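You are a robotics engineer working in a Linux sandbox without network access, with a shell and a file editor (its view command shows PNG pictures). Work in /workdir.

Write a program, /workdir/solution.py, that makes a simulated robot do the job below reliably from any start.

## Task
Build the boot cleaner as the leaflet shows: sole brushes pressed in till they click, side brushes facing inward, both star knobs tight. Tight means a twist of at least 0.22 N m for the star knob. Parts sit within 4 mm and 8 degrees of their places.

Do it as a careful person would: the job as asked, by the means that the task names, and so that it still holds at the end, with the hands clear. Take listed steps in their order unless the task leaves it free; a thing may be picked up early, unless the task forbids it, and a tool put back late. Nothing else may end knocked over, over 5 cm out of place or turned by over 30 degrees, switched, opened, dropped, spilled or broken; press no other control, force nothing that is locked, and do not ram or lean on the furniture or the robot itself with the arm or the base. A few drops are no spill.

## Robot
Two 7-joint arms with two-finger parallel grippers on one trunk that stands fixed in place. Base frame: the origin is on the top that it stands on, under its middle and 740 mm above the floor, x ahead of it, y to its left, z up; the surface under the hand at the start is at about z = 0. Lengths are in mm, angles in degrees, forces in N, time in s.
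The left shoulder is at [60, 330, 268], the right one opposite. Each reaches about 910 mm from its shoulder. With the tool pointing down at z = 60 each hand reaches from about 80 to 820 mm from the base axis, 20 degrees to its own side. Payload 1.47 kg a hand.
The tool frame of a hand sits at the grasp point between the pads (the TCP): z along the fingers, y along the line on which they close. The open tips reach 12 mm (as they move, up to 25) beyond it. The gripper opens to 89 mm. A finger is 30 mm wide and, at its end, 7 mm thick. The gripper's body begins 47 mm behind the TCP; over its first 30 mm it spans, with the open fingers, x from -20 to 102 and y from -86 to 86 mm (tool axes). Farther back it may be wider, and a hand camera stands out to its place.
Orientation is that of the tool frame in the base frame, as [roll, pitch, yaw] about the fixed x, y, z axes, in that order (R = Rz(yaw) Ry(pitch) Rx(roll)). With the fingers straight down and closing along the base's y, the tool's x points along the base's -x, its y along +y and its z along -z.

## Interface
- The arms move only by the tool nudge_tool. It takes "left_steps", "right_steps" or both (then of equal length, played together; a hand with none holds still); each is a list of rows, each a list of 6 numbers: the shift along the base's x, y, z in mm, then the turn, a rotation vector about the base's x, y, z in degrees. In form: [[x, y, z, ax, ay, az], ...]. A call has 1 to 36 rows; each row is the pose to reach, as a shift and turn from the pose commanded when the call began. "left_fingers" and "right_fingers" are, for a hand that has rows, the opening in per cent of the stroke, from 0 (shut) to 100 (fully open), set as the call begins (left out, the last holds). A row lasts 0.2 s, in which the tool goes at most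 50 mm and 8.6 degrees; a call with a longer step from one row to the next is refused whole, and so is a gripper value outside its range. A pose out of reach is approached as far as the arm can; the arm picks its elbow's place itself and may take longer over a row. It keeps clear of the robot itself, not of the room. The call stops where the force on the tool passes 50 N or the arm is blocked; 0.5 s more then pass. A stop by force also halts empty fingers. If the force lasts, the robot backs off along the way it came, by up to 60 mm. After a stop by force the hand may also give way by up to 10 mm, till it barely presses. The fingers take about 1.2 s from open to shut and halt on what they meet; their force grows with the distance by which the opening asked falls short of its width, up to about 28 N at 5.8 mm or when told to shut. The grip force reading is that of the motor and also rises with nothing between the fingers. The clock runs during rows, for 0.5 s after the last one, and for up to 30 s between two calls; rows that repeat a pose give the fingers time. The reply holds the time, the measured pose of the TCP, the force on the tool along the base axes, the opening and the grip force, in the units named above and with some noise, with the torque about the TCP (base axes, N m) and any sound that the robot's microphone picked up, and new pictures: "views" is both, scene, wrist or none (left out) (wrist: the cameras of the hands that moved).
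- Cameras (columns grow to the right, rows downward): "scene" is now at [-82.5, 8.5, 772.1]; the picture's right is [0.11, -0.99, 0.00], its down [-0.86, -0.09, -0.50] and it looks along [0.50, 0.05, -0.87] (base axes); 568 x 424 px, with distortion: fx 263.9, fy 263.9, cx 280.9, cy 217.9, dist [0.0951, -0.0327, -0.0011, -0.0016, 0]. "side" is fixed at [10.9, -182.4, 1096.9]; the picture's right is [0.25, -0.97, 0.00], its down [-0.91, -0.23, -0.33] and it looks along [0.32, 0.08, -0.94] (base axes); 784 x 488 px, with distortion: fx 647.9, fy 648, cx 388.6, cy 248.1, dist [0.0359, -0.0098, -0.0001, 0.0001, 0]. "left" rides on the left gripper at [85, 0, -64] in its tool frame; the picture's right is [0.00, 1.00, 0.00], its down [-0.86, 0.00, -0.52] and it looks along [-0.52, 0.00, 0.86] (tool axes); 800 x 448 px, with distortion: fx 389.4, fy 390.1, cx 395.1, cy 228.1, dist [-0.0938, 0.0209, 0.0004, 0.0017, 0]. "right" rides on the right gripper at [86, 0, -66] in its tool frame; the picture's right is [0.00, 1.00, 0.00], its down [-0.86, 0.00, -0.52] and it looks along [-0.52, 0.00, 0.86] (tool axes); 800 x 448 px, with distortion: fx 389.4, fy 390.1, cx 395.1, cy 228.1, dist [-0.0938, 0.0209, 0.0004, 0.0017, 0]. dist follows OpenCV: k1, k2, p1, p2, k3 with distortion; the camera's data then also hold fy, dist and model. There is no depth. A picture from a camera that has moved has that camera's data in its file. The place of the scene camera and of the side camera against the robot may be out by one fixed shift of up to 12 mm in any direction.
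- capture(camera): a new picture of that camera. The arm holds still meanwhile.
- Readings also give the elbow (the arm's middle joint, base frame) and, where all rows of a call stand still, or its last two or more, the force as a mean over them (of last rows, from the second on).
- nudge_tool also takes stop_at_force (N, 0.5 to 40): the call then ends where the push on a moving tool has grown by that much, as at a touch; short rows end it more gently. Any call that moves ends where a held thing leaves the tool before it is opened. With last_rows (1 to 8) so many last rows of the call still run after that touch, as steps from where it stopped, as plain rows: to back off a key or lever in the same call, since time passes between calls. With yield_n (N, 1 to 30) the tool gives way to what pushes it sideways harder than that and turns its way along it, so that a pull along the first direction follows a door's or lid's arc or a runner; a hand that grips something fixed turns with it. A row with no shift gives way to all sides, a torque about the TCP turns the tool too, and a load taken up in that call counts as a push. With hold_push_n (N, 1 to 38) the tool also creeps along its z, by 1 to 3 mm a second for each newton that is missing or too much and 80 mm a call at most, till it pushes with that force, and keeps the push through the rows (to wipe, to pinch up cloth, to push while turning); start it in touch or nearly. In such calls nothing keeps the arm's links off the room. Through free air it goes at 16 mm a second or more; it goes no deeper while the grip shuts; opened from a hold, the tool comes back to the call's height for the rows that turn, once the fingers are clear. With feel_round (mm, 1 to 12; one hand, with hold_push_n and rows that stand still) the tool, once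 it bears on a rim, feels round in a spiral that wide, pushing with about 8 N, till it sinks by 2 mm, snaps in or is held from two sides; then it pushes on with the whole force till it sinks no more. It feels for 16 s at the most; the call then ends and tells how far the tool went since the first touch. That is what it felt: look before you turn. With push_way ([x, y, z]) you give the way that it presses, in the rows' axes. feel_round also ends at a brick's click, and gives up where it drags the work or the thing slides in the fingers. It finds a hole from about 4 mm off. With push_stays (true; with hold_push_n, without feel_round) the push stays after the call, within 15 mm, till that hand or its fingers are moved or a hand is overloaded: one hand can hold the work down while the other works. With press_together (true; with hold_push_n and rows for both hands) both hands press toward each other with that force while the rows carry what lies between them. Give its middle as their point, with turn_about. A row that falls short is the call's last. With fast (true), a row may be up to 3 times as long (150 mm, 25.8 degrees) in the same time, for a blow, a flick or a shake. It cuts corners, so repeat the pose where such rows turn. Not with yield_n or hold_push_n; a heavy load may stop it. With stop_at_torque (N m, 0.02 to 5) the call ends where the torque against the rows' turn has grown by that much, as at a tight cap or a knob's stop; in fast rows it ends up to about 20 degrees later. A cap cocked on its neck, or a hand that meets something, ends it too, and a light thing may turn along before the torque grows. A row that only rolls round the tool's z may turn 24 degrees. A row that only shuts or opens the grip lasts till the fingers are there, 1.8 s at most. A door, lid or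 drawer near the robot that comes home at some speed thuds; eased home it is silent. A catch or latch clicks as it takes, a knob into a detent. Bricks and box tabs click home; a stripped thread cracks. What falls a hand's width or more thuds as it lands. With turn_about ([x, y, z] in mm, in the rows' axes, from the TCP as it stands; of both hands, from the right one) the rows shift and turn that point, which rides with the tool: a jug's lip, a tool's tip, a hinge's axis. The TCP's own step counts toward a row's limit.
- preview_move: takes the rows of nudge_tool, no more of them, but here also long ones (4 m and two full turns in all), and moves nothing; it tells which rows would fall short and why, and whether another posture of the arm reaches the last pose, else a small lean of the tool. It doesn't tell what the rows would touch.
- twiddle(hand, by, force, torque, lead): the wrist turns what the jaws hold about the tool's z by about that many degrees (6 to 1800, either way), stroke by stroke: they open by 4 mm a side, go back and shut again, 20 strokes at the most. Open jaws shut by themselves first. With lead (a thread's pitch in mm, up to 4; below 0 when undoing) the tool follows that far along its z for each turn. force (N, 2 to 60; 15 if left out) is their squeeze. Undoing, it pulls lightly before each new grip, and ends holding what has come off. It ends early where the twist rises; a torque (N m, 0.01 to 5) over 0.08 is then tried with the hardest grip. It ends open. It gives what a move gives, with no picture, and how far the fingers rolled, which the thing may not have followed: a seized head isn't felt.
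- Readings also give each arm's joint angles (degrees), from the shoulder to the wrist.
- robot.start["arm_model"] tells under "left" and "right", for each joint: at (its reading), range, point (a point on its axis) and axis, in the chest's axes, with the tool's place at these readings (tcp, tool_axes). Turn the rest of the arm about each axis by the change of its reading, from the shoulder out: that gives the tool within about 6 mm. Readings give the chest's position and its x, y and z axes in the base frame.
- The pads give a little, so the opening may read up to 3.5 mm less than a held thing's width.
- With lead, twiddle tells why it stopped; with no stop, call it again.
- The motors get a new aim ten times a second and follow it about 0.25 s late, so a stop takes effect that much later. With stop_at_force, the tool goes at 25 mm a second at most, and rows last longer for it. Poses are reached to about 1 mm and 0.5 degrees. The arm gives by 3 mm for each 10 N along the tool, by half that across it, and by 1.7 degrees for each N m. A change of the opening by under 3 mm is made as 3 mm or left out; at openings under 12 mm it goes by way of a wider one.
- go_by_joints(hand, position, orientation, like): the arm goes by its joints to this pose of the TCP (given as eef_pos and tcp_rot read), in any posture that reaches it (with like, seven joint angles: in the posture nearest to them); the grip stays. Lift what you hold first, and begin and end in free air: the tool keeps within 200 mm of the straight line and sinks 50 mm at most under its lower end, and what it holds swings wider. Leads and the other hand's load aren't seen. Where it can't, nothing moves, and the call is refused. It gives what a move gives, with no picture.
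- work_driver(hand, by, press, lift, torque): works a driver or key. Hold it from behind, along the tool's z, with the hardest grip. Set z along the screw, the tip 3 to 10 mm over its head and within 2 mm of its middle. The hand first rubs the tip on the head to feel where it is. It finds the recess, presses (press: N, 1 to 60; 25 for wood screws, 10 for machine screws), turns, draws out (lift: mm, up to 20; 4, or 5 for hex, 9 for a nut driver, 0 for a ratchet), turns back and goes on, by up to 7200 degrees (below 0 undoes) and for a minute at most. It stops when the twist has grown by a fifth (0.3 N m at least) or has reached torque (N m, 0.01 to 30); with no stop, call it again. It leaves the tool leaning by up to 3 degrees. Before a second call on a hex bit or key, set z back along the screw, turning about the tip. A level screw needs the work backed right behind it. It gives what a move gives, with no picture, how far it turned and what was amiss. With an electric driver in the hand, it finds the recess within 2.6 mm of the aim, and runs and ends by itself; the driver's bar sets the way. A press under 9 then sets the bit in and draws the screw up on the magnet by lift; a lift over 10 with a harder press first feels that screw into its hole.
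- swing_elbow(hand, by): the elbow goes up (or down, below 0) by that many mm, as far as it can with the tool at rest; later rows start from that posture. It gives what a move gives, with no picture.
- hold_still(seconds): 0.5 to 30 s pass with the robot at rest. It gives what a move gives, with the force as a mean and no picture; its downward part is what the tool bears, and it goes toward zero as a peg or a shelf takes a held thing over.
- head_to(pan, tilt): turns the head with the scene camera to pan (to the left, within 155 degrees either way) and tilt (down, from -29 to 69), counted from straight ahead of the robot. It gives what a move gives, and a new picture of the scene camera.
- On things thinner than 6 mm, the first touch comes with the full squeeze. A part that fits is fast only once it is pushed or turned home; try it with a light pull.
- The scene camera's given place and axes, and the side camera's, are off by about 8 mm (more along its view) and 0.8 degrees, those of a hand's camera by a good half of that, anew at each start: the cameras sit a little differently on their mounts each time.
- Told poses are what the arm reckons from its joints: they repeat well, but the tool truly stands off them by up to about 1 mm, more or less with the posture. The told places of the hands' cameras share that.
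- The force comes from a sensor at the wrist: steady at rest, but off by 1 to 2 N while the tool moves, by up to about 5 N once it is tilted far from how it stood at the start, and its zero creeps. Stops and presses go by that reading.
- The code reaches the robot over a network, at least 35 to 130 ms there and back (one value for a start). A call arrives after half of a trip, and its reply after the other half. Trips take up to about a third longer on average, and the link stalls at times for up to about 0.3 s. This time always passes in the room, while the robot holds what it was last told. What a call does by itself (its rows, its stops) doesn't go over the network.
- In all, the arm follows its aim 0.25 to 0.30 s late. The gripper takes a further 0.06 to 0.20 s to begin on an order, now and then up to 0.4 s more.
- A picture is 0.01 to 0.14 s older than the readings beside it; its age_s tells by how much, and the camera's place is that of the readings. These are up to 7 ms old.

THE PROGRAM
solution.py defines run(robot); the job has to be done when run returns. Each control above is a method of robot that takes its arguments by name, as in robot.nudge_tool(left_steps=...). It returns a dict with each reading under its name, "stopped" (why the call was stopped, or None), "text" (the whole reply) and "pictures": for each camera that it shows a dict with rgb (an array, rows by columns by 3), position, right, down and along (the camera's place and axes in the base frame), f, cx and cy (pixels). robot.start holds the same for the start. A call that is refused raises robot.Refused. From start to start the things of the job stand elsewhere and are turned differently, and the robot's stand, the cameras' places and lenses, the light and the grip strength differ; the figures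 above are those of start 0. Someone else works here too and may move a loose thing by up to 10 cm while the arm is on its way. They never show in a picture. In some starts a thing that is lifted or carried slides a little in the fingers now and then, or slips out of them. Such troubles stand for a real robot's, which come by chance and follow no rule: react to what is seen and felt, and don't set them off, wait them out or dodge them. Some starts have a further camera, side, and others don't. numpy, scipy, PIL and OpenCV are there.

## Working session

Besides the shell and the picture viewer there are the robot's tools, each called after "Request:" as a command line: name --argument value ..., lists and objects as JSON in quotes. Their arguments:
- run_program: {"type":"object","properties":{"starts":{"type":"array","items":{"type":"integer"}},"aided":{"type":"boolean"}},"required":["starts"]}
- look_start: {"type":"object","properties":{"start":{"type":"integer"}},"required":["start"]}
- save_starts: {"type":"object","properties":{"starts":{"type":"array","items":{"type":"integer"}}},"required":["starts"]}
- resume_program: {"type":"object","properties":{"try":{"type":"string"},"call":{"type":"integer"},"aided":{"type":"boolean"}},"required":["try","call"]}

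Start 0 reads:
clock: 0.0
left_eef_pos: [317.0, 45.4, 384.3]
left_tcp_rot: [-179.9, -0.1, -179.9]
left_wrist_force: [0.0, 0.0, 0.0]
left_ft_torque: [0.0, 0.0, 0.0]
left_opening: 88.8
left_finger_force: 0.1
left_joint angles: [42.6, -17.4, 4.3, 109.0, 1.4, 88.4, -133.4]
left_elbow: [30.0, 353.0, 563.2]
right_eef_pos: [375.6, -271.1, 346.7]
right_tcp_rot: [-179.8, 0.1, -179.8]
right_wrist_force: [0.0, 0.0, 0.0]
right_ft_torque: [0.0, 0.0, 0.0]
right_opening: 88.8
right_finger_force: 0.0
right_joint angles: [72.8, -45.6, -39.7, 123.9, -27.5, 93.8, -139.5]
right_elbow: [39.0, -513.0, 502.1]
chest position: [0.1, 0.1, 268.0]
chest axes: [[1.0, 0.0, 0.0], [0.0, 1.0, 0.0], [0.0, 0.0, 1.0]]
head pan, tilt: [6.3, 60.0]
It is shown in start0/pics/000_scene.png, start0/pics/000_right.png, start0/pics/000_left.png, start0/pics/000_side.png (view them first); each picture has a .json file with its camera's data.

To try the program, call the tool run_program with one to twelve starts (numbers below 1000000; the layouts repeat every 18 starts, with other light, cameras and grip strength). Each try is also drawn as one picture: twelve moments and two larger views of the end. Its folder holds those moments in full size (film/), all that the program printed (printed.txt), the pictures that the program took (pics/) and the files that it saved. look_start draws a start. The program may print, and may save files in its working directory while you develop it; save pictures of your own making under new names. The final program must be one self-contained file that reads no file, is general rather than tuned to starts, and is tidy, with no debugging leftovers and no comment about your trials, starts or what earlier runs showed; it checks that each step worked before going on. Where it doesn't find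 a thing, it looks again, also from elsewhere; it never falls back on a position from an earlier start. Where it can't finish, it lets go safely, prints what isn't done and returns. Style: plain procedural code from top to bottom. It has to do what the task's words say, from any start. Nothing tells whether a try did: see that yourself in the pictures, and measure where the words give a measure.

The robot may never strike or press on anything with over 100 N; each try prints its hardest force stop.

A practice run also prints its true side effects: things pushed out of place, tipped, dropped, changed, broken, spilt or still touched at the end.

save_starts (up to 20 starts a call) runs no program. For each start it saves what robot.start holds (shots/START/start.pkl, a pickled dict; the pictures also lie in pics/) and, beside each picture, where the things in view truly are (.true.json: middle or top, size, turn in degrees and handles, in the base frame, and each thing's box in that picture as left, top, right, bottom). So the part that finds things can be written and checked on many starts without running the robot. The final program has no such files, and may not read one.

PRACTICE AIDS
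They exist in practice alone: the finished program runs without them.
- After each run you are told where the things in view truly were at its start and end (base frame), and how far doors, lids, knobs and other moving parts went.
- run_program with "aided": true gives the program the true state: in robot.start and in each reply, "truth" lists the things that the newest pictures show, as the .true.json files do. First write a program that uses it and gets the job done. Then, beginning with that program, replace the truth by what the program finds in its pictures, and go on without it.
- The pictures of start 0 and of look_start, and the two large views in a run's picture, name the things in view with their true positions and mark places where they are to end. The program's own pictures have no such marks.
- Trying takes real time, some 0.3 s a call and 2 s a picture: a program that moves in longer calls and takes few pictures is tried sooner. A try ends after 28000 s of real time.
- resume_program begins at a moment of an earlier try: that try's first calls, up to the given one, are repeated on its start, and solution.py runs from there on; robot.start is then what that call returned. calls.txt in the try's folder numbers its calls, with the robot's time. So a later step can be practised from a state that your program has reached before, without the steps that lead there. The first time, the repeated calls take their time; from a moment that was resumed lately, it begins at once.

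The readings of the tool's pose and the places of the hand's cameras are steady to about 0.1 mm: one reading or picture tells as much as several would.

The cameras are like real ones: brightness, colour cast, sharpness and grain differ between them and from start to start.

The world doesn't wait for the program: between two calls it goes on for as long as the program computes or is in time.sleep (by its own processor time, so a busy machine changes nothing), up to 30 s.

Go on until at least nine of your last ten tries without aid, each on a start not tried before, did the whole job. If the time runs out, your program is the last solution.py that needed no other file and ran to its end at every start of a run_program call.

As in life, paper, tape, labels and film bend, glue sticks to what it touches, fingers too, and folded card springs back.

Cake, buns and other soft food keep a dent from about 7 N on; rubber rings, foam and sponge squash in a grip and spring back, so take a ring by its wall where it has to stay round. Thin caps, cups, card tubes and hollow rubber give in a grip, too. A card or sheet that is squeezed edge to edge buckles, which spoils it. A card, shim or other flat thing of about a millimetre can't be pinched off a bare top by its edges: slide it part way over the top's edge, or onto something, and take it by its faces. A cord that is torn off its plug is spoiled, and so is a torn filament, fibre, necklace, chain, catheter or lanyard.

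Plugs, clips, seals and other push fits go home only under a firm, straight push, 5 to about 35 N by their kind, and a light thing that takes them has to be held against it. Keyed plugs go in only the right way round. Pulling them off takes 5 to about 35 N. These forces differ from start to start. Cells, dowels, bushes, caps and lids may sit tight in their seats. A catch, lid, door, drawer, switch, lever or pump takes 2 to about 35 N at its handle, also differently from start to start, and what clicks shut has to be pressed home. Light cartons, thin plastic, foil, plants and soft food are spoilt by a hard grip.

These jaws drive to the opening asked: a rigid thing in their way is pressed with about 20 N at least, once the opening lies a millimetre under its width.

```bash
cd /workdir; ls -laR . | head -50; cat start0/pics/*.json; nproc; free -g; python3 -V
```

```text
.:
total 16
drwxr-xr-x  4 agent agent 4096 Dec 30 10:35 .
drwxr-xr-x 22 root  root  4096 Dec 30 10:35 ..
drwxr-xr-x  2 agent agent 4096 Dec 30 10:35 pics
drwxr-xr-x  3 agent agent 4096 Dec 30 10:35 start0

./pics:
total 8
drwxr-xr-x 2 agent agent 4096 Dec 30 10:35 .
drwxr-xr-x 4 agent agent 4096 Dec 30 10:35 ..

./start0:
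total 12
drwxr-xr-x 3 agent agent 4096 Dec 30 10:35 .
drwxr-xr-x 4 agent agent 4096 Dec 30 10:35 ..
drwxr-xr-x 2 agent agent 4096 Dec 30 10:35 pics

./start0/pics:
total 1916
drwxr-xr-x 2 agent agent   4096 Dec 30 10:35 .
drwxr-xr-x 3 agent agent   4096 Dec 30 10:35 ..
-rw-r--r-- 1 agent agent    271 Jan  1  1970 000_left.json
-rw-r--r-- 1 agent agent 482515 Jan  1  1970 000_left.png
-rw-r--r-- 1 agent agent    271 Jan  1  1970 000_right.json
-rw-r--r-- 1 agent agent 515128 Jan  1  1970 000_right.png
-rw-r--r-- 1 agent agent    270 Jan  1  1970 000_scene.json
-rw-r--r-- 1 agent agent 335006 Jan  1  1970 000_scene.png
-rw-r--r-- 1 agent agent    275 Jan  1  1970 000_side.json
-rw-r--r-- 1 agent agent 601198 Jan  1  1970 000_side.png
{"position": [232.7, 45.6, 447.9], "right": [-0.0015, 1.0, -0.0037], "down": [0.8575, 0.0031, 0.5145], "along": [0.5145, -0.0025, -0.8575], "f": 389.4, "cx": 395.1, "cy": 228.1, "fy": 390.1, "dist": [-0.0938, 0.0209, 0.0004, 0.0017, 0], "model": "radial", "age_s": 0.021}{"position": [289.0, -271.5, 412.7], "right": [-0.0047, 1.0, -0.0053], "down": [0.8551, 0.0067, 0.5183], "along": [0.5183, -0.002, -0.8552], "f": 389.4, "cx": 395.1, "cy": 228.1, "fy": 390.1, "dist": [-0.0938, 0.0209, 0.0004, 0.0017, 0], "model": "radial", "age_s": 0.04}{"position": [-82.5, 8.5, 772.1], "right": [0.109, -0.994, 0.0], "down": [-0.8605, -0.0943, -0.5007], "along": [0.4977, 0.0546, -0.8656], "f": 263.9, "cx": 280.9, "cy": 217.9, "fy": 263.9, "dist": [0.0951, -0.0327, -0.0011, -0.0016, 0], "model": "radial", "age_s": 0.05}{"position": [10.9, -182.4, 1096.9], "right": [0.2473, -0.9689, 0.0], "down": [-0.9139, -0.2332, -0.3323], "along": [0.3219, 0.0822, -0.9432], "f": 647.9, "cx": 388.6, "cy": 248.1, "fy": 648.0, "dist": [0.0359, -0.0098, -0.0001, 0.0001, 0], "model":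 "radial", "age_s": 0.032}2
               total        used        free      shared  buff/cache   available
Mem:               3           0           3           0           0           3
Swap:              0           0           0
Python 3.13.15
```

View /workdir/start0/pics/000_scene.png

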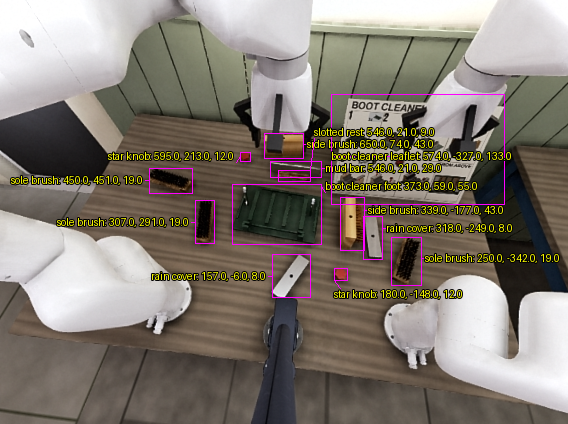

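View /workdir/start0/pics/000_side.png

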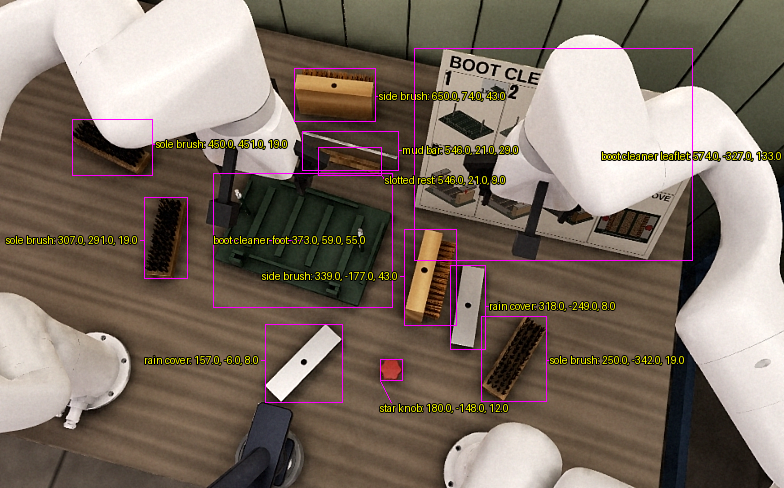

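View /workdir/start0/pics/000_left.png

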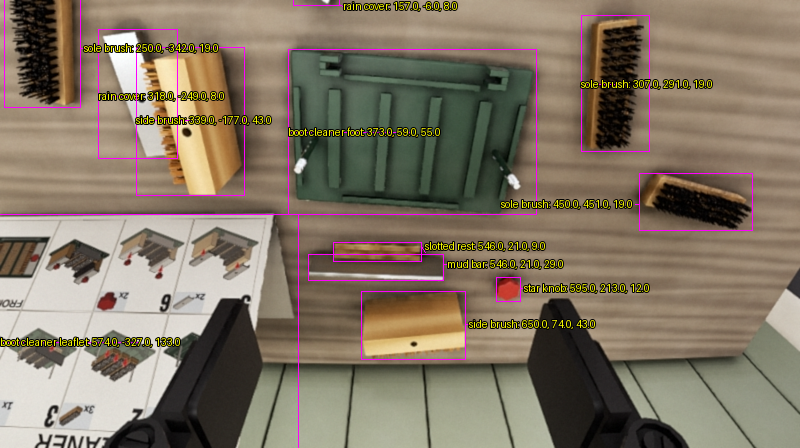

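View /workdir/start0/pics/000_right.png

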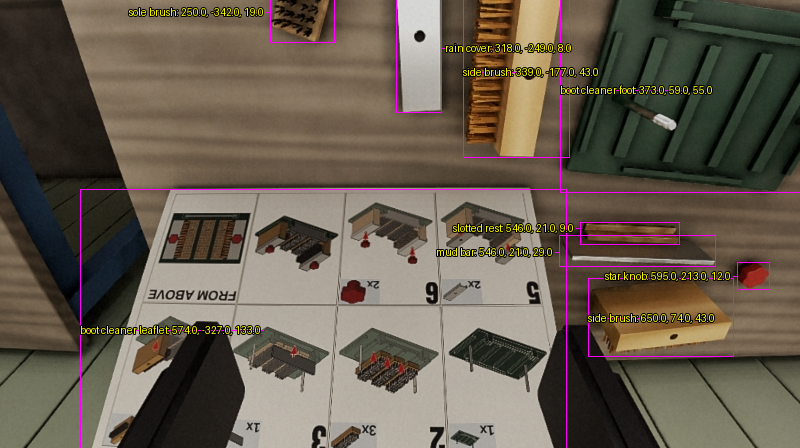

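Request:
save_starts --starts '[0,1,2,3,4,5,6,7,8,9,10,11,12,13,14,15,16,17]'

```text
shots/0: start.pkl, pics/000_scene.true.json, pics/000_right.true.json, pics/000_left.true.json, pics/000_side.true.json
shots/1: start.pkl, pics/000_scene.true.json, pics/000_right.true.json, pics/000_left.true.json, pics/000_side.true.json
shots/2: start.pkl, pics/000_scene.true.json, pics/000_right.true.json, pics/000_left.true.json, pics/000_side.true.json
shots/3: start.pkl, pics/000_scene.true.json, pics/000_right.true.json, pics/000_left.true.json, pics/000_side.true.json
shots/4: start.pkl, pics/000_scene.true.json, pics/000_right.true.json, pics/000_left.true.json, pics/000_side.true.json
shots/5: start.pkl, pics/000_scene.true.json, pics/000_right.true.json, pics/000_left.true.json, pics/000_side.true.json
shots/6: start.pkl, pics/000_scene.true.json, pics/000_right.true.json, pics/000_left.true.json, pics/000_side.true.json
shots/7: start.pkl, pics/000_scene.true.json, pics/000_right.true.json, pics/000_left.true.json, pics/000_side.true.json
shots/8: start.pkl, pics/000_scene.true.json, pics/000_right.true.json, pics/000_left.true.json, pics/000_side.true.json
shots/9: start.pkl, pics/000_scene.true.json, pics/000_right.true.json, pics/000_left.true.json, pics/000_side.true.json
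shots/10: start.pkl, pics/000_scene.true.json, pics/000_right.true.json, pics/000_left.true.json, pics/000_side.true.json
shots/11: start.pkl, pics/000_scene.true.json, pics/000_right.true.json, pics/000_left.true.json, pics/000_side.true.json
shots/12: start.pkl, pics/000_scene.true.json, pics/000_right.true.json, pics/000_left.true.json, pics/000_side.true.json
shots/13: start.pkl, pics/000_scene.true.json, pics/000_right.true.json, pics/000_left.true.json, pics/000_side.true.json
shots/14: start.pkl, pics/000_scene.true.json, pics/000_right.true.json, pics/000_left.true.json, pics/000_side.true.json
shots/15: start.pkl, pics/000_scene.true.json, pics/000_right.true.json, pics/000_left.true.json, pics/000_side.true.json
shots/16: start.pkl, pics/000_scene.true.json, pics/000_right.true.json, pics/000_left.true.json, pics/000_side.true.json
shots/17: start.pkl, pics/000_scene.true.json, pics/000_right.true.json, pics/000_left.true.json, pics/000_side.true.json
```

```bash
cd /workdir; ls shots/0 shots/0/pics; cat shots/0/pics/000_scene.true.json; echo; python3 -c "
import pickle
s=pickle.load(open('shots/0/start.pkl','rb'))
for k,v in s.items():
    if k=='pictures':
        for c,p in v.items(): print(c,{kk:(vv if kk!='rgb' else vv.shape) for kk,vv in p.items()})
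    else: print(k,':',v)
"
```

```text
shots/0:
pics
start.pkl

shots/0/pics:
000_left.json
000_left.png
000_left.true.json
000_right.json
000_right.png
000_right.true.json
000_scene.json
000_scene.png
000_scene.true.json
000_side.json
000_side.png
000_side.true.json
{"time_s": 0.0, "things": [{"name": "boot cleaner foot", "centre": [373.0, 59.0, 55.0], "size": [270.0, 183.0, 109.0], "yaw": -94.0, "tilt": 0, "foot_top_z": [0.0, 109.0], "box": [232, 184, 321, 244]}, {"name": "side brush", "centre": [650.0, 74.0, 43.0], "size": [56.0, 140.0, 85.0], "yaw": 7.0, "tilt": 0, "foot_top_z": [0.0, 85.0], "box": [264, 133, 303, 158]}, {"name": "rain cover", "centre": [318.0, -249.0, 8.0], "size": [38.0, 140.0, 15.0], "yaw": -86.0, "tilt": 0, "foot_top_z": [0.0, 15.0], "box": [363, 216, 382, 259]}, {"name": "side brush", "centre": [339.0, -177.0, 43.0], "size": [56.0, 140.0, 85.0], "yaw": -90.0, "tilt": 0, "foot_top_z": [0.0, 85.0], "box": [340, 197, 364, 250]}, {"name": "rain cover", "centre": [157.0, -6.0, 8.0], "size": [38.0, 140.0, 15.0], "yaw": 61.0, "tilt": 0, "foot_top_z": [0.0, 15.0], "box": [272, 254, 310, 297]}, {"name": "mud bar", "centre": [546.0, 21.0, 29.0], "size": [180.0, 6.0, 45.0], "yaw": -92.0, "tilt": 0, "foot_top_z": [6.0, 51.0], "box": [270, 161, 321, 177]}, {"name": "sole brush", "centre": [307.0, 291.0, 19.0], "size": [42.0, 140.0, 38.0], "yaw": -80.0, "tilt": 0, "foot_top_z": [0.0, 38.0], "box": [195, 200, 214, 243]}, {"name": "sole brush", "centre": [450.0, 451.0, 19.0], "size": [42.0, 140.0, 38.0], "yaw": -13.0, "tilt": 0, "foot_top_z": [0.0, 38.0], "box": [149, 168, 192, 193]}, {"name": "sole brush", "centre": [250.0, -342.0, 19.0], "size": [42.0, 140.0, 38.0], "yaw": 70.0, "tilt": 0, "foot_top_z": [0.0, 38.0], "box": [391, 237, 421, 285]}, {"name": "star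 knob", "centre": [595.0, 213.0, 12.0], "size": [36.0, 36.0, 24.0], "yaw": 60.0, "tilt": 0, "foot_top_z": [0.0, 24.0], "box": [240, 152, 250, 161]}, {"name": "star knob", "centre": [180.0, -148.0, 12.0], "size": [36.0, 36.0, 24.0], "yaw": -79.0, "tilt": 0, "foot_top_z": [0.0, 24.0], "box": [334, 268, 347, 280]}, {"name": "boot cleaner leaflet", "centre": [574.0, -327.0, 133.0], "size": [420.0, 193.0, 265.0], "yaw": -90.0, "tilt": 0, "foot_top_z": [0.0, 265.0], "box": [331, 94, 504, 204]}, {"name": "slotted rest", "centre": [546.0, 21.0, 9.0], "size": [120.0, 40.0, 18.0], "yaw": -92.0, "tilt": 0, "foot_top_z": [0.0, 18.0], "box": [278, 170, 310, 181]}]}
stopped : None
text : clock: 0.0
left_eef_pos: [317.0, 45.4, 384.3]
left_tcp_rot: [-179.9, -0.1, -179.9]
left_wrist_force: [0.0, 0.0, 0.0]
left_ft_torque: [0.0, 0.0, 0.0]
left_opening: 88.8
left_finger_force: 0.1
left_joint angles: [42.6, -17.4, 4.3, 109.0, 1.4, 88.4, -133.4]
left_elbow: [30.0, 353.0, 563.2]
right_eef_pos: [375.6, -271.1, 346.7]
right_tcp_rot: [-179.8, 0.1, -179.8]
right_wrist_force: [0.0, 0.0, 0.0]
right_ft_torque: [0.0, 0.0, 0.0]
right_opening: 88.8
right_finger_force: 0.0
right_joint angles: [72.8, -45.6, -39.7, 123.9, -27.5, 93.8, -139.5]
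right_elbow: [39.0, -513.0, 502.1]
chest position: [0.1, 0.1, 268.0]
chest axes: [[1.0, 0.0, 0.0], [0.0, 1.0, 0.0], [0.0, 0.0, 1.0]]
head pan, tilt: [6.3, 60.0]
clock : 0.0
left_eef_pos : [317.0, 45.4, 384.3]
left_tcp_rot : [-179.9, -0.1, -179.9]
left_wrist_force : [0.0, 0.0, 0.0]
left_ft_torque : [0.0, 0.0, 0.0]
left_opening : 88.8
left_finger_force : 0.1
left_joint angles : [42.6, -17.4, 4.3, 109.0, 1.4, 88.4, -133.4]
left_elbow : [30.0, 353.0, 563.2]
right_eef_pos : [375.6, -271.1, 346.7]
right_tcp_rot : [-179.8, 0.1, -179.8]
right_wrist_force : [0.0, 0.0, 0.0]
right_ft_torque : [0.0, 0.0, 0.0]
right_opening : 88.8
right_finger_force : 0.0
right_joint angles : [72.8, -45.6, -39.7, 123.9, -27.5, 93.8, -139.5]
right_elbow : [39.0, -513.0, 502.1]
chest position : [0.1, 0.1, 268.0]
chest axes : [[1.0, 0.0, 0.0], [0.0, 1.0, 0.0], [0.0, 0.0, 1.0]]
head pan, tilt : [6.3, 60.0]
scene {'position': array([-82.5,   8.5, 772.1]), 'right': array([ 0.109, -0.994,  0.   ]), 'down': array([-0.8605, -0.0943, -0.5007]), 'along': array([ 0.4977,  0.0546, -0.8656]), 'f': 263.9, 'cx': 280.9, 'cy': 217.9, 'fy': 263.9, 'dist': array([ 0.0951, -0.0327, -0.0011, -0.0016,  0.    ]), 'model': 'radial', 'age_s': 0.05, 'rgb': (424, 568, 3)}
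right {'position': array([ 289. , -271.5,  412.7]), 'right': array([-0.0047,  1.    , -0.0053]), 'down': array([0.8551, 0.0067, 0.5183]), 'along': array([ 0.5183, -0.002 , -0.8552]), 'f': 389.4, 'cx': 395.1, 'cy': 228.1, 'fy': 390.1, 'dist': array([-0.0938,  0.0209,  0.0004,  0.0017,  0.    ]), 'model': 'radial', 'age_s': 0.04, 'rgb': (448, 800, 3)}
left {'position': array([232.7,  45.6, 447.9]), 'right': array([-0.0015,  1.    , -0.0037]), 'down': array([0.8575, 0.0031, 0.5145]), 'along': array([ 0.5145, -0.0025, -0.8575]), 'f': 389.4, 'cx': 395.1, 'cy': 228.1, 'fy': 390.1, 'dist': array([-0.0938,  0.0209,  0.0004,  0.0017,  0.    ]), 'model': 'radial', 'age_s': 0.021, 'rgb': (448, 800, 3)}
side {'position': array([  10.9, -182.4, 1096.9]), 'right': array([ 0.2473, -0.9689,  0.    ]), 'down': array([-0.9139, -0.2332, -0.3323]), 'along': array([ 0.3219,  0.0822, -0.9432]), 'f': 647.9, 'cx': 388.6, 'cy': 248.1, 'fy': 648.0, 'dist': array([ 0.0359, -0.0098, -0.0001,  0.0001,  0.    ]), 'model': 'radial', 'age_s': 0.032, 'rgb': (488, 784, 3)}
arm_model : {'left': {'at': [42.55, -17.38, 4.26, 108.97, 1.44, 88.37, -133.37], 'range': [[-175.0, 175.0], [-116.0, 118.0], [-175.0, 175.0], [-3.0, 181.0], [-175.0, 175.0], [-95.0, 178.0], [-175.0, 175.0]], 'point': [[60.0, 330.0, 0.0], [60.0, 330.0, 0.0], [-4.5, 389.2, 279.7], [29.7, 352.5, 295.3], [265.2, 101.1, 363.0], [265.2, 101.1, 363.0], [317.3, 45.7, 266.0]], 'axis': [[0.0, 0.0, -1.0], [0.6762, 0.7367, 0.0], [0.2201, -0.202, -0.9543], [0.7266, 0.6867, 0.0222], [-0.687, 0.7261, 0.0284], [0.7263, 0.6873, -0.0029], [0.0021, 0.002, 1.0]], 'slides': [False, False, False, False, False, False, False], 'tcp': [317.0, 45.4, 116.2], 'tool_axes': [[-1.0, -0.0009, 0.0021], [-0.0009, 1.0, -0.002], [-0.0021, -0.002, -1.0]]}, 'right': {'at':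 [72.81, -45.56, -39.72, 123.89, -27.46, 93.79, -139.54], 'range': [[-175.0, 175.0], [-116.0, 118.0], [-175.0, 175.0], [-3.0, 181.0], [-175.0, 175.0], [-95.0, 178.0], [-175.0, 175.0]], 'point': [[60.0, -330.0, 0.0], [60.0, -330.0, 0.0], [-1.8, -529.9, 205.2], [38.6, -512.8, 234.0], [317.4, -319.7, 325.2], [317.4, -319.7, 325.2], [375.3, -270.6, 228.2]], 'axis': [[0.0, 0.0, 1.0], [-0.9553, 0.2955, 0.0], [-0.211, -0.6821, 0.7002], [-0.6026, 0.6548, 0.4563], [0.7566, 0.6506, 0.0655], [-0.6518, 0.7584, -0.0044], [0.0025, -0.0037, -1.0]], 'slides': [False, False, False, False, False, False, False], 'tcp': [375.6, -271.1, 78.4], 'tool_axes': [[-1.0, -0.0037, -0.0024], [-0.0037, 1.0, -0.0037], [0.0025, -0.0037, -1.0]]}}
```

```bash
cd /workdir; python3 -c "
import pickle,cv2,numpy as np
ims=[]
for i in range(18):
    s=pickle.load(open(f'shots/{i}/start.pkl','rb'))
    im=s['pictures']['scene']['rgb'][:,:,::-1].copy()
    cv2.putText(im,str(i),(10,30),0,1,(0,0,255),2)
    ims.append(im)
    print(i,list(s['pictures']),s['left_eef_pos'],s['left_tcp_rot'],s['right_eef_pos'],s['right_tcp_rot'],s['pictures']['scene']['position'],s['chest position'] if 'chest position' in s else '')
import os
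os.makedirs('my',exist_ok=True)
for k in range(2):
    cv2.imwrite(f'my/scenes{k}.png',np.vstack([np.hstack(ims[k*9+r*3:k*9+r*3+3]) for r in range(3)]))
"; pip list 2>/dev/null
```

```text
0 ['scene', 'right', 'left', 'side'] [317.0, 45.4, 384.3] [-179.9, -0.1, -179.9] [375.6, -271.1, 346.7] [-179.8, 0.1, -179.8] [-82.5   8.5 772.1] [0.1, 0.1, 268.0]
1 ['scene', 'right', 'left', 'side'] [316.5, 48.5, 393.7] [179.9, -0.1, -180.0] [409.1, -216.4, 328.4] [180.0, 0.0, -180.0] [-8.730e+01  3.000e-01  7.676e+02] [-0.2, 0.1, 268.1]
2 ['scene', 'right', 'left', 'side'] [319.4, -24.4, 394.4] [180.0, 0.1, 180.0] [448.0, -453.3, 343.3] [180.0, 0.1, 180.0] [-87.6  -7.  767.6] [0.1, 0.1, 268.0]
3 ['scene', 'right', 'left', 'side'] [395.2, 337.2, 299.7] [180.0, 0.1, 180.0] [461.4, -28.5, 347.5] [-180.0, 0.0, 180.0] [-84.1  17.8 772.1] [0.0, 0.2, 268.0]
4 ['scene', 'right', 'left', 'side'] [394.9, 326.6, 301.9] [180.0, -0.1, -179.9] [508.1, 11.3, 305.6] [180.0, 0.0, -180.0] [-90.3  22.3 768. ] [-0.0, 0.0, 268.0]
5 ['scene', 'right', 'left', 'side'] [387.0, 63.1, 305.6] [180.0, 0.1, 180.0] [330.1, -211.4, 391.6] [179.9, 0.0, 179.9] [-90.5 -10.  765.6] [-0.1, 0.0, 268.1]
6 ['scene', 'right', 'left', 'side'] [356.3, 295.7, 363.5] [-180.0, 0.0, 180.0] [384.5, -73.1, 324.3] [-179.9, 0.0, 180.0] [-86.3  22.1 771.2] [-0.1, -0.0, 267.9]
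7 ['scene', 'right', 'left', 'side'] [385.3, -68.4, 322.4] [180.0, 0.1, -180.0] [357.2, -512.2, 358.4] [179.8, -0.1, -179.8] [-88.6 -20.4 768.8] [-0.0, 0.1, 268.1]
8 ['scene', 'right', 'left', 'side'] [364.2, 409.1, 307.4] [180.0, 0.0, 180.0] [388.2, 52.9, 330.1] [180.0, 0.0, 180.0] [-81.4  20.3 775.2] [0.1, -0.2, 268.0]
9 ['scene', 'right', 'left', 'side'] [389.6, -42.6, 322.5] [-180.0, 0.0, -180.0] [419.5, -476.3, 293.4] [-180.0, 0.0, -179.9] [-83.2   1.1 771.1] [-0.1, 0.1, 268.1]
10 ['scene', 'right', 'left', 'side'] [387.2, 56.7, 306.3] [-179.9, 0.0, 180.0] [365.3, -344.2, 322.1] [180.0, 0.0, 180.0] [-81.4  -0.8 772.7] [-0.2, -0.1, 268.0]
11 ['scene', 'right', 'left', 'side'] [436.0, 155.8, 293.3] [-180.0, 0.0, -180.0] [418.0, -199.3, 299.5] [-179.9, 0.1, 179.9] [-82.8  15.  772.8] [0.0, 0.0, 268.0]
12 ['scene', 'right', 'left', 'side'] [384.6, 74.7, 348.7] [-180.0, 0.0, -180.0] [317.3, -229.5, 370.5] [180.0, 0.0, -180.0] [-84.6   3.9 769.9] [0.1, 0.0, 267.9]
13 ['scene', 'right', 'left', 'side'] [426.6, 321.3, 293.0] [180.0, 0.2, 179.8] [389.3, -37.9, 334.1] [179.8, 0.0, -179.9] [-94.7  29.  766.6] [0.1, -0.1, 268.2]
14 ['scene', 'right', 'left', 'side'] [371.7, 122.9, 370.7] [180.0, 0.0, 180.0] [413.9, -208.5, 290.3] [-180.0, 0.1, 179.9] [-83.6   4.8 770.9] [-0.1, 0.2, 267.8]
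15 ['scene', 'right', 'left', 'side'] [374.6, 114.5, 363.2] [-179.9, 0.1, 179.9] [398.7, -234.6, 315.1] [180.0, 0.0, -180.0] [-83.6   5.2 770.9] [0.2, 0.0, 267.9]
16 ['scene', 'right', 'left', 'side'] [383.1, 80.0, 338.8] [-179.8, -0.1, 180.0] [406.4, -221.6, 316.1] [-179.9, 0.1, -179.9] [-87.9   2.5 767.2] [-0.2, 0.1, 268.2]
17 ['scene', 'right', 'left', 'side'] [396.2, 239.4, 344.4] [-179.9, 0.2, 180.0] [440.0, -143.5, 286.6] [-180.0, 0.0, -180.0] [-83.5  13.5 772. ] [-0.1, -0.1, 267.9]
```

View /workdir/my/scenes0.png

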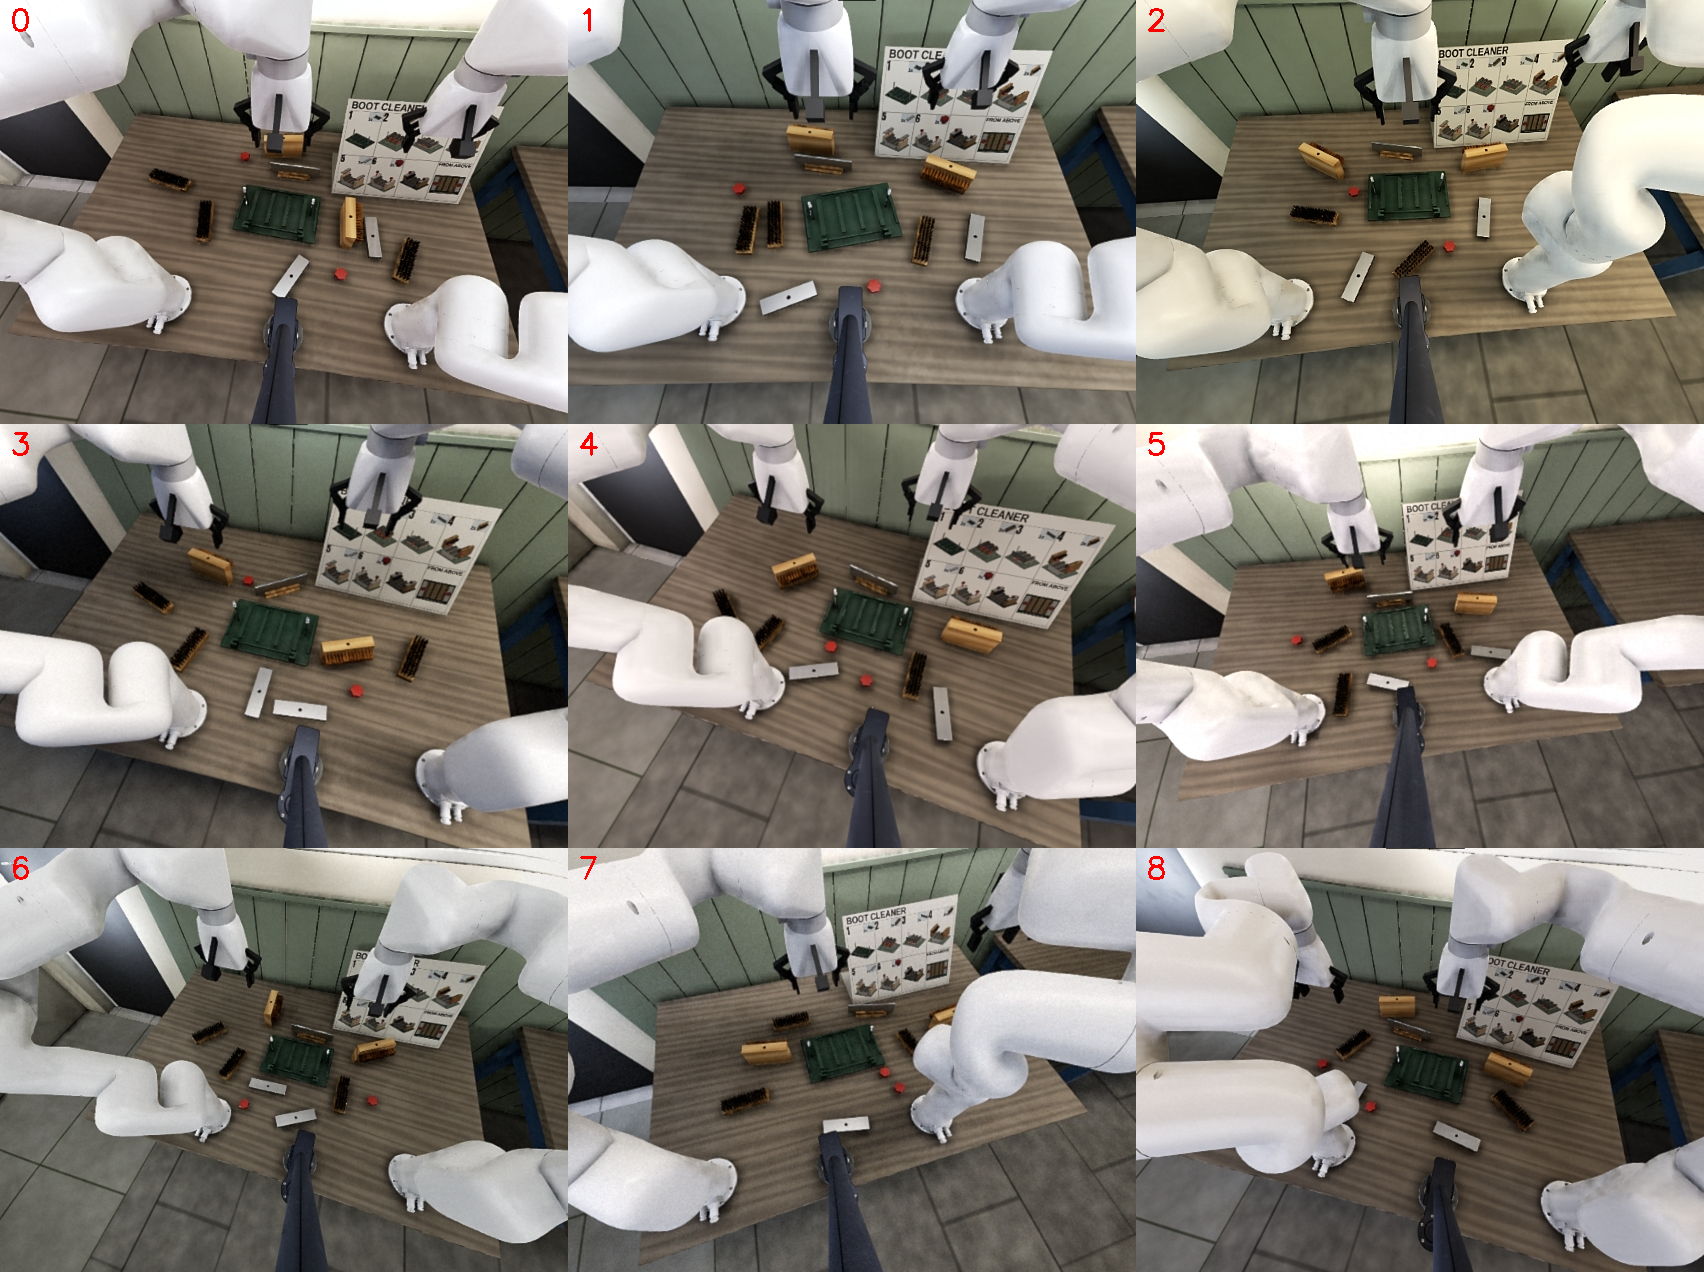

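View /workdir/my/scenes1.png

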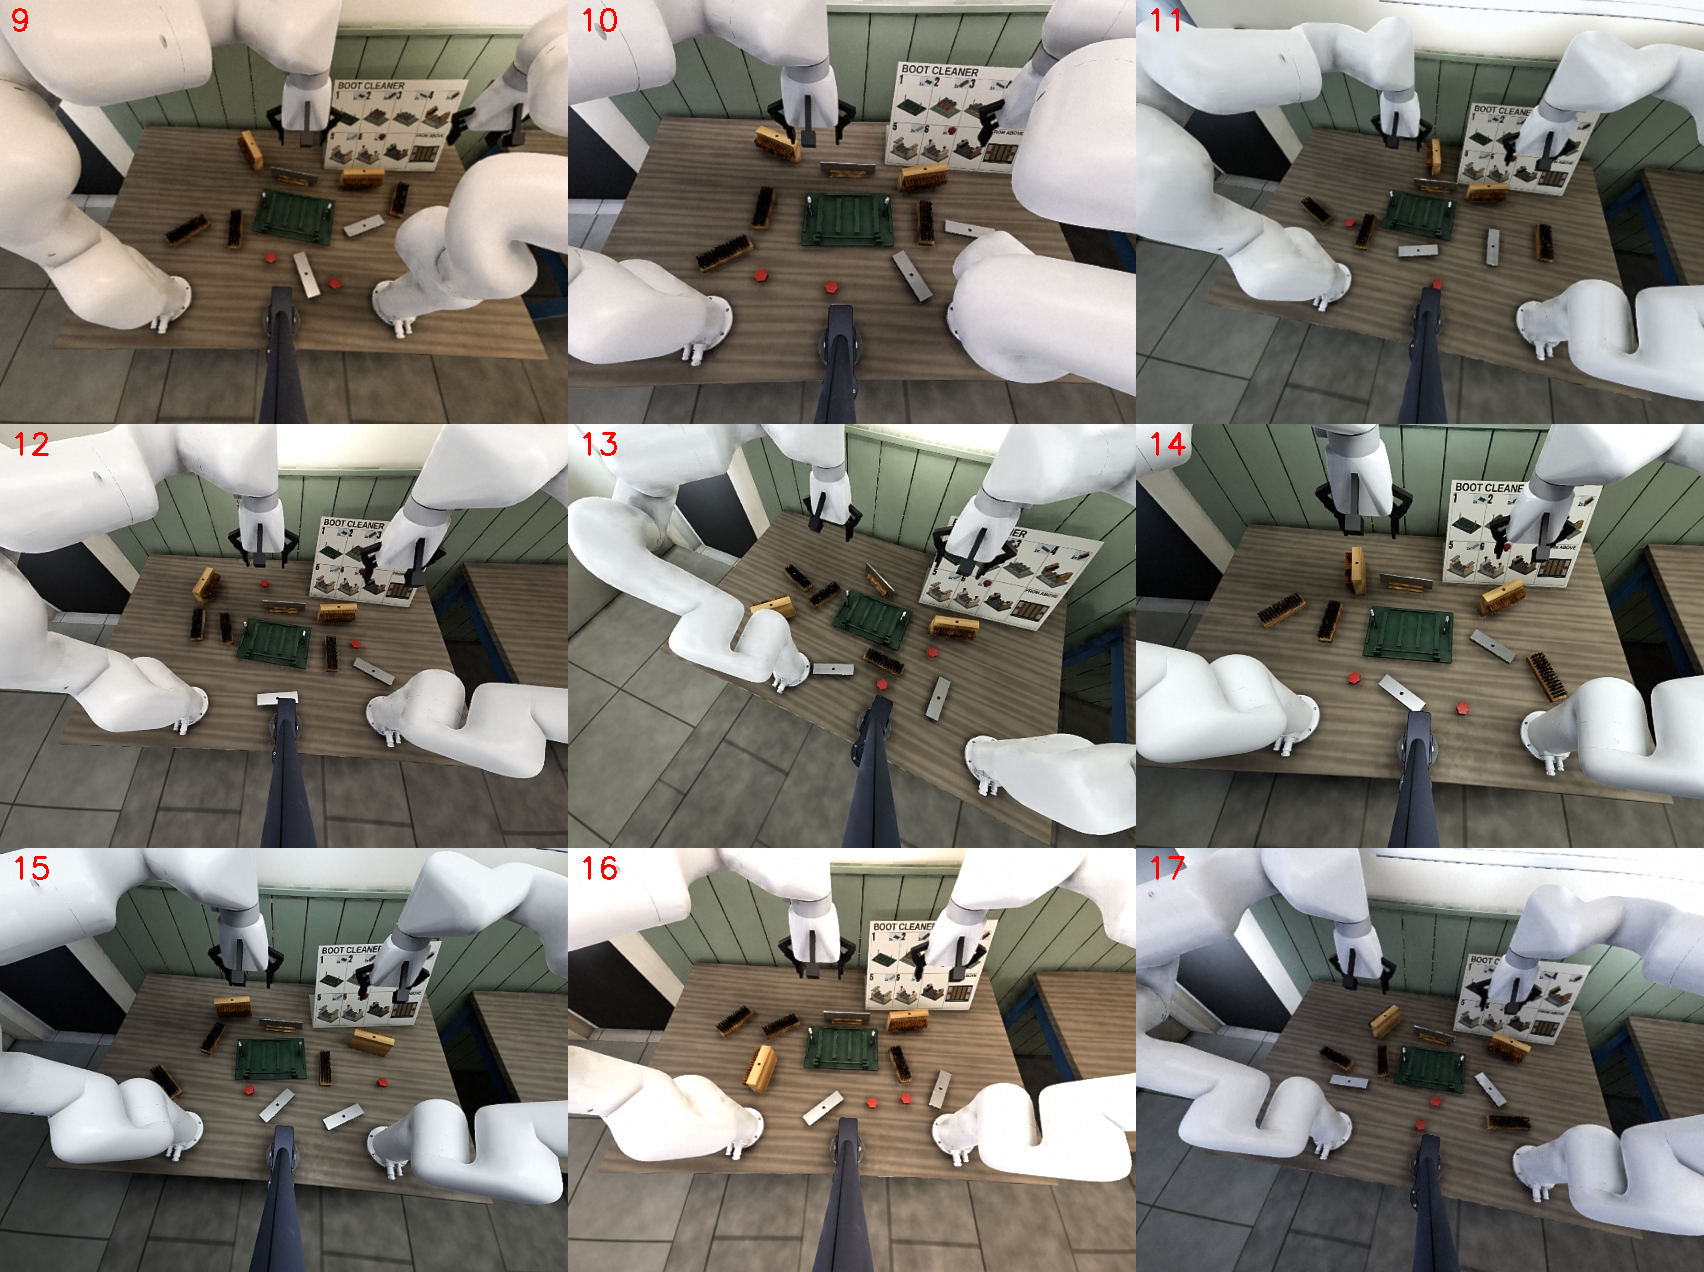

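```bash
cd /workdir; python3 -c "
import json,glob
for i in range(18):
    th={}
    for f in glob.glob(f'shots/{i}/pics/*.true.json'):
        for t in json.load(open(f))['things']:
            th[(t['name'],tuple(t['centre']))]=t
    print('---',i)
    print('; '.join(f\"{k[0].replace('boot cleaner ','')} {[int(x) for x in t['centre']]} {int(t['yaw'])}\"+(f\" {[int(x) for x in t['size']]}\" if i<3 or 'foot' in k[0] or 'leaf' in k[0] else '')+(' TILT' if t['tilt'] else '') for k,t in sorted(th.items())))
"; python3 -c "
import cv2,scipy,numpy,PIL; print(cv2.__version__,scipy.__version__,numpy.__version__)"; python3 -c "import torch" ; python3 -c "import sklearn"; python3 -c "import matplotlib"; which gcc g++
```

```text
--- 0
foot [373, 59, 55] -94 [270, 183, 109]; leaflet [574, -327, 133] -90 [420, 193, 265]; mud bar [546, 21, 29] -92 [180, 6, 45]; rain cover [157, -6, 8] 61 [38, 140, 15]; rain cover [318, -249, 8] -86 [38, 140, 15]; side brush [339, -177, 43] -90 [56, 140, 85]; side brush [650, 74, 43] 7 [56, 140, 85]; slotted rest [546, 21, 9] -92 [120, 40, 18]; sole brush [250, -342, 19] 70 [42, 140, 38]; sole brush [307, 291, 19] -80 [42, 140, 38]; sole brush [450, 451, 19] -13 [42, 140, 38]; star knob [180, -148, 12] -79 [36, 36, 24]; star knob [595, 213, 12] 60 [36, 36, 24]
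--- 1
foot [304, 2, 55] -79 [270, 183, 109]; leaflet [604, -292, 133] -94 [420, 193, 265]; mud bar [480, 88, 29] -98 [180, 6, 45]; rain cover [66, 157, 8] 21 [38, 140, 15]; rain cover [238, -345, 8] 74 [38, 140, 15]; side brush [412, -277, 43] 154 [56, 140, 85]; side brush [562, 126, 43] -9 [56, 140, 85]; slotted rest [480, 88, 9] -98 [120, 40, 18]; sole brush [225, -202, 19] -105 [42, 140, 38]; sole brush [253, 290, 19] -90 [42, 140, 38]; sole brush [271, 217, 19] -83 [42, 140, 38]; star knob [95, -61, 12] -18 [36, 36, 24]; star knob [386, 337, 12] 35 [36, 36, 24]
--- 2
foot [372, -20, 55] -92 [270, 183, 109]; leaflet [660, -345, 133] -91 [420, 193, 265]; mud bar [554, 5, 29] -104 [180, 6, 45]; rain cover [111, 144, 8] 65 [38, 140, 15]; rain cover [264, -256, 8] 75 [38, 140, 15]; side brush [485, -288, 43] 5 [56, 140, 85]; side brush [516, 252, 43] -35 [56, 140, 85]; sole brush [139, -20, 19] 40 [42, 140, 38]; sole brush [306, -461, 19] -138 [42, 140, 38]; sole brush [317, 281, 19] -14 [42, 140, 38]; star knob [172, -129, 12] -92 [36, 36, 24]; star knob [394, 160, 12] -137 [36, 36, 24]
--- 3
foot [359, 166, 55] -91 [270, 183, 109]; leaflet [650, -152, 133] -94 [420, 193, 265]; mud bar [527, 172, 29] -58; rain cover [135, 28, 8] 6; rain cover [159, 147, 8] 89; side brush [308, -68, 43] -159; side brush [545, 412, 43] -14; slotted rest [527, 172, 9] -58; sole brush [238, 381, 19] 76; sole brush [358, -255, 19] -106; sole brush [386, 563, 19] -23; star knob [220, -111, 12] 92; star knob [528, 287, 12] -85
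--- 4
foot [370, 110, 55] -90 [270, 183, 109]; leaflet [596, -214, 133] -88 [420, 193, 265]; mud bar [514, 133, 29] -102; rain cover [146, -165, 8] 104; rain cover [148, 208, 8] -155; side brush [398, -198, 43] -2; side brush [441, 377, 43] -136; slotted rest [514, 133, 9] -102; sole brush [209, 392, 19] 76; sole brush [227, -75, 19] -90; sole brush [258, 548, 19] -44; star knob [165, 54, 12] -79; star knob [235, 186, 12] -74
--- 5
foot [328, 1, 55] -88 [270, 183, 109]; leaflet [605, -281, 133] -89 [420, 193, 265]; mud bar [463, 16, 29] -91; rain cover [120, 59, 8] 159; rain cover [179, -321, 8] -16; side brush [383, -307, 43] -14; side brush [550, 182, 43] -168; slotted rest [463, 16, 9] -91; sole brush [104, 208, 19] -97; sole brush [248, -189, 19] -77; sole brush [314, 245, 19] -154; star knob [167, -103, 12] -56; star knob [326, 370, 12] 61
--- 6
foot [366, 100, 55] -90 [270, 183, 109]; leaflet [664, -217, 133] -89 [420, 193, 265]; mud bar [498, 72, 29] -93; rain cover [131, 46, 8] 28; rain cover [217, 178, 8] 3; side brush [451, -181, 43] -151; side brush [568, 260, 43] -85; slotted rest [498, 72, 9] -93; sole brush [261, -93, 19] -90; sole brush [272, 340, 19] 78; sole brush [385, 496, 19] -132; star knob [125, 236, 12] 6; star knob [266, -199, 12] 1
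--- 7
foot [362, -122, 55] -90 [270, 183, 109]; leaflet [654, -439, 133] -90 [420, 193, 265]; mud bar [507, -283, 29] -104; rain cover [102, -60, 8] -12; rain cover [139, -494, 8] 166; side brush [375, -535, 43] 5; side brush [416, 124, 43] -10; slotted rest [507, -283, 9] -104; sole brush [269, 222, 19] 4; sole brush [310, -372, 19] -77; sole brush [541, 25, 19] -179; star knob [167, -265, 12] -1; star knob [234, -238, 12] -91
--- 8
foot [373, 112, 55] -92 [270, 183, 109]; leaflet [633, -181, 133] -96 [420, 193, 265]; mud bar [535, 225, 29] -99; rain cover [169, -24, 8] -11; rain cover [204, 331, 8] 81; side brush [435, -153, 43] -16; side brush [638, 299, 43] 15; slotted rest [535, 225, 9] -99; sole brush [184, 474, 19] 118; sole brush [297, -181, 19] -41; sole brush [422, 409, 19] -118; star knob [194, 261, 12] 71; star knob [310, 483, 12] -171
--- 9
foot [347, -41, 55] -101 [270, 183, 109]; leaflet [655, -371, 133] -91 [420, 193, 265]; mud bar [511, -39, 29] -102; rain cover [136, -74, 8] 108; rain cover [309, -279, 8] 23; side brush [474, -282, 43] -179; side brush [605, 135, 43] 114; slotted rest [511, -39, 9] -102; sole brush [278, 317, 19] 38; sole brush [286, 161, 19] -87; sole brush [415, -416, 19] -111; star knob [107, -159, 12] -13; star knob [183, 38, 12] -173
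--- 10
foot [354, -18, 55] -90 [270, 183, 109]; leaflet [644, -364, 133] -96 [420, 193, 265]; mud bar [534, -19, 29] -93; rain cover [175, -190, 8] 117; rain cover [311, -377, 8] -12; side brush [470, -255, 43] -170; side brush [602, 215, 43] 153; slotted rest [534, -19, 9] -93; sole brush [238, 318, 19] -149; sole brush [336, -249, 19] -95; sole brush [384, 236, 19] -94; star knob [139, 26, 12] -101; star knob [171, 212, 12] -81
--- 11
foot [374, 92, 55] -92 [270, 183, 109]; leaflet [658, -245, 133] -89 [420, 193, 265]; mud bar [516, 52, 29] -87; rain cover [217, 68, 8] 14; rain cover [284, -193, 8] 88; side brush [484, -155, 43] -168; side brush [645, 83, 43] 101; slotted rest [516, 52, 9] -87; sole brush [256, 273, 19] 91; sole brush [306, 486, 19] -31; sole brush [333, -367, 19] -91; star knob [111, -16, 12] -34; star knob [278, 342, 12] -19
--- 12
foot [317, 55, 55] -97 [270, 183, 109]; leaflet [631, -301, 133] -96 [420, 193, 265]; mud bar [485, 27, 29] -92; rain cover [94, 31, 8] -174; rain cover [212, -310, 8] 150; side brush [429, -188, 43] -176; side brush [551, 353, 43] -103; slotted rest [485, 27, 9] -92; sole brush [273, -162, 19] -90; sole brush [364, 255, 19] -75; sole brush [376, 372, 19] -82; star knob [316, -257, 12] 88; star knob [609, 121, 12] 38
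--- 13
foot [366, 150, 55] -90 [270, 183, 109]; leaflet [629, -190, 133] -84 [420, 193, 265]; mud bar [535, 189, 29] -121; rain cover [115, 195, 8] -157; rain cover [170, -158, 8] -93; side brush [231, 499, 43] 45; side brush [410, -133, 43] -165; slotted rest [535, 189, 9] -121; sole brush [211, 44, 19] -4; sole brush [384, 365, 19] -114; sole brush [414, 506, 19] -22; star knob [132, 21, 12] 127; star knob [314, -98, 12] 13
--- 14
foot [341, 46, 55] -91 [270, 183, 109]; leaflet [652, -261, 133] -90 [420, 193, 265]; mud bar [532, 73, 29] -96; rain cover [142, 54, 8] 146; rain cover [311, -210, 8] 146; side brush [460, -242, 43] -147; side brush [544, 247, 43] 99; slotted rest [532, 73, 9] -96; sole brush [222, -353, 19] -68; sole brush [362, 299, 19] -94; sole brush [391, 456, 19] 43; star knob [111, -115, 12] 25; star knob [177, 191, 12] 70
--- 15
foot [356, 71, 55] -85 [270, 183, 109]; leaflet [637, -290, 133] -84 [420, 193, 265]; mud bar [511, 44, 29] -92; rain cover [144, -197, 8] -151; rain cover [167, 30, 8] 50; side brush [442, -309, 43] -15; side brush [557, 244, 43] -169; slotted rest [511, 44, 9] -92; sole brush [224, 434, 19] -43; sole brush [324, -138, 19] 91; sole brush [426, 308, 19] -106; star knob [211, 135, 12] 118; star knob [279, -341, 12] -100
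--- 16
foot [364, 31, 55] -91 [270, 183, 109]; leaflet [651, -265, 133] -89 [420, 193, 265]; mud bar [495, 18, 29] -90; rain cover [128, 82, 8] -139; rain cover [208, -311, 8] 66; side brush [247, 305, 43] 81; side brush [456, -213, 43] -173; slotted rest [495, 18, 9] -90; sole brush [298, -180, 19] 104; sole brush [447, 270, 19] -145; sole brush [462, 446, 19] -128; star knob [146, -77, 12] -27; star knob [164, -190, 12] -88
--- 17
foot [358, 35, 55] -90 [270, 183, 109]; leaflet [660, -250, 133] -92 [420, 193, 265]; mud bar [514, 45, 29] -99; rain cover [242, 335, 8] 1; rain cover [303, -197, 8] 130; side brush [469, -252, 43] 158; side brush [537, 268, 43] 59; slotted rest [514, 45, 9] -99; sole brush [183, -255, 19] 8; sole brush [331, 417, 19] -21; sole brush [351, 232, 19] -74; star knob [120, 39, 12] 47; star knob [214, -2, 12] 27
4.12.0 1.16.1 2.3.5Traceback (most recent call last):
  File "<string>", line 1, in <module>
    import torch
ModuleNotFoundError: No module named 'torch'
Traceback (most recent call last):
  File "<string>", line 1, in <module>
    import sklearn
ModuleNotFoundError: No module named 'sklearn'
Traceback (most recent call last):
  File "<string>", line 1, in <module>
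    import matplotlib
ModuleNotFoundError: No module named 'matplotlib'
which: no gcc in (/usr/local/sbin:/usr/local/bin:/usr/sbin:/usr/bin:/sbin:/bin)
which: no g++ in (/usr/local/sbin:/usr/local/bin:/usr/sbin:/usr/bin:/sbin:/bin)
```

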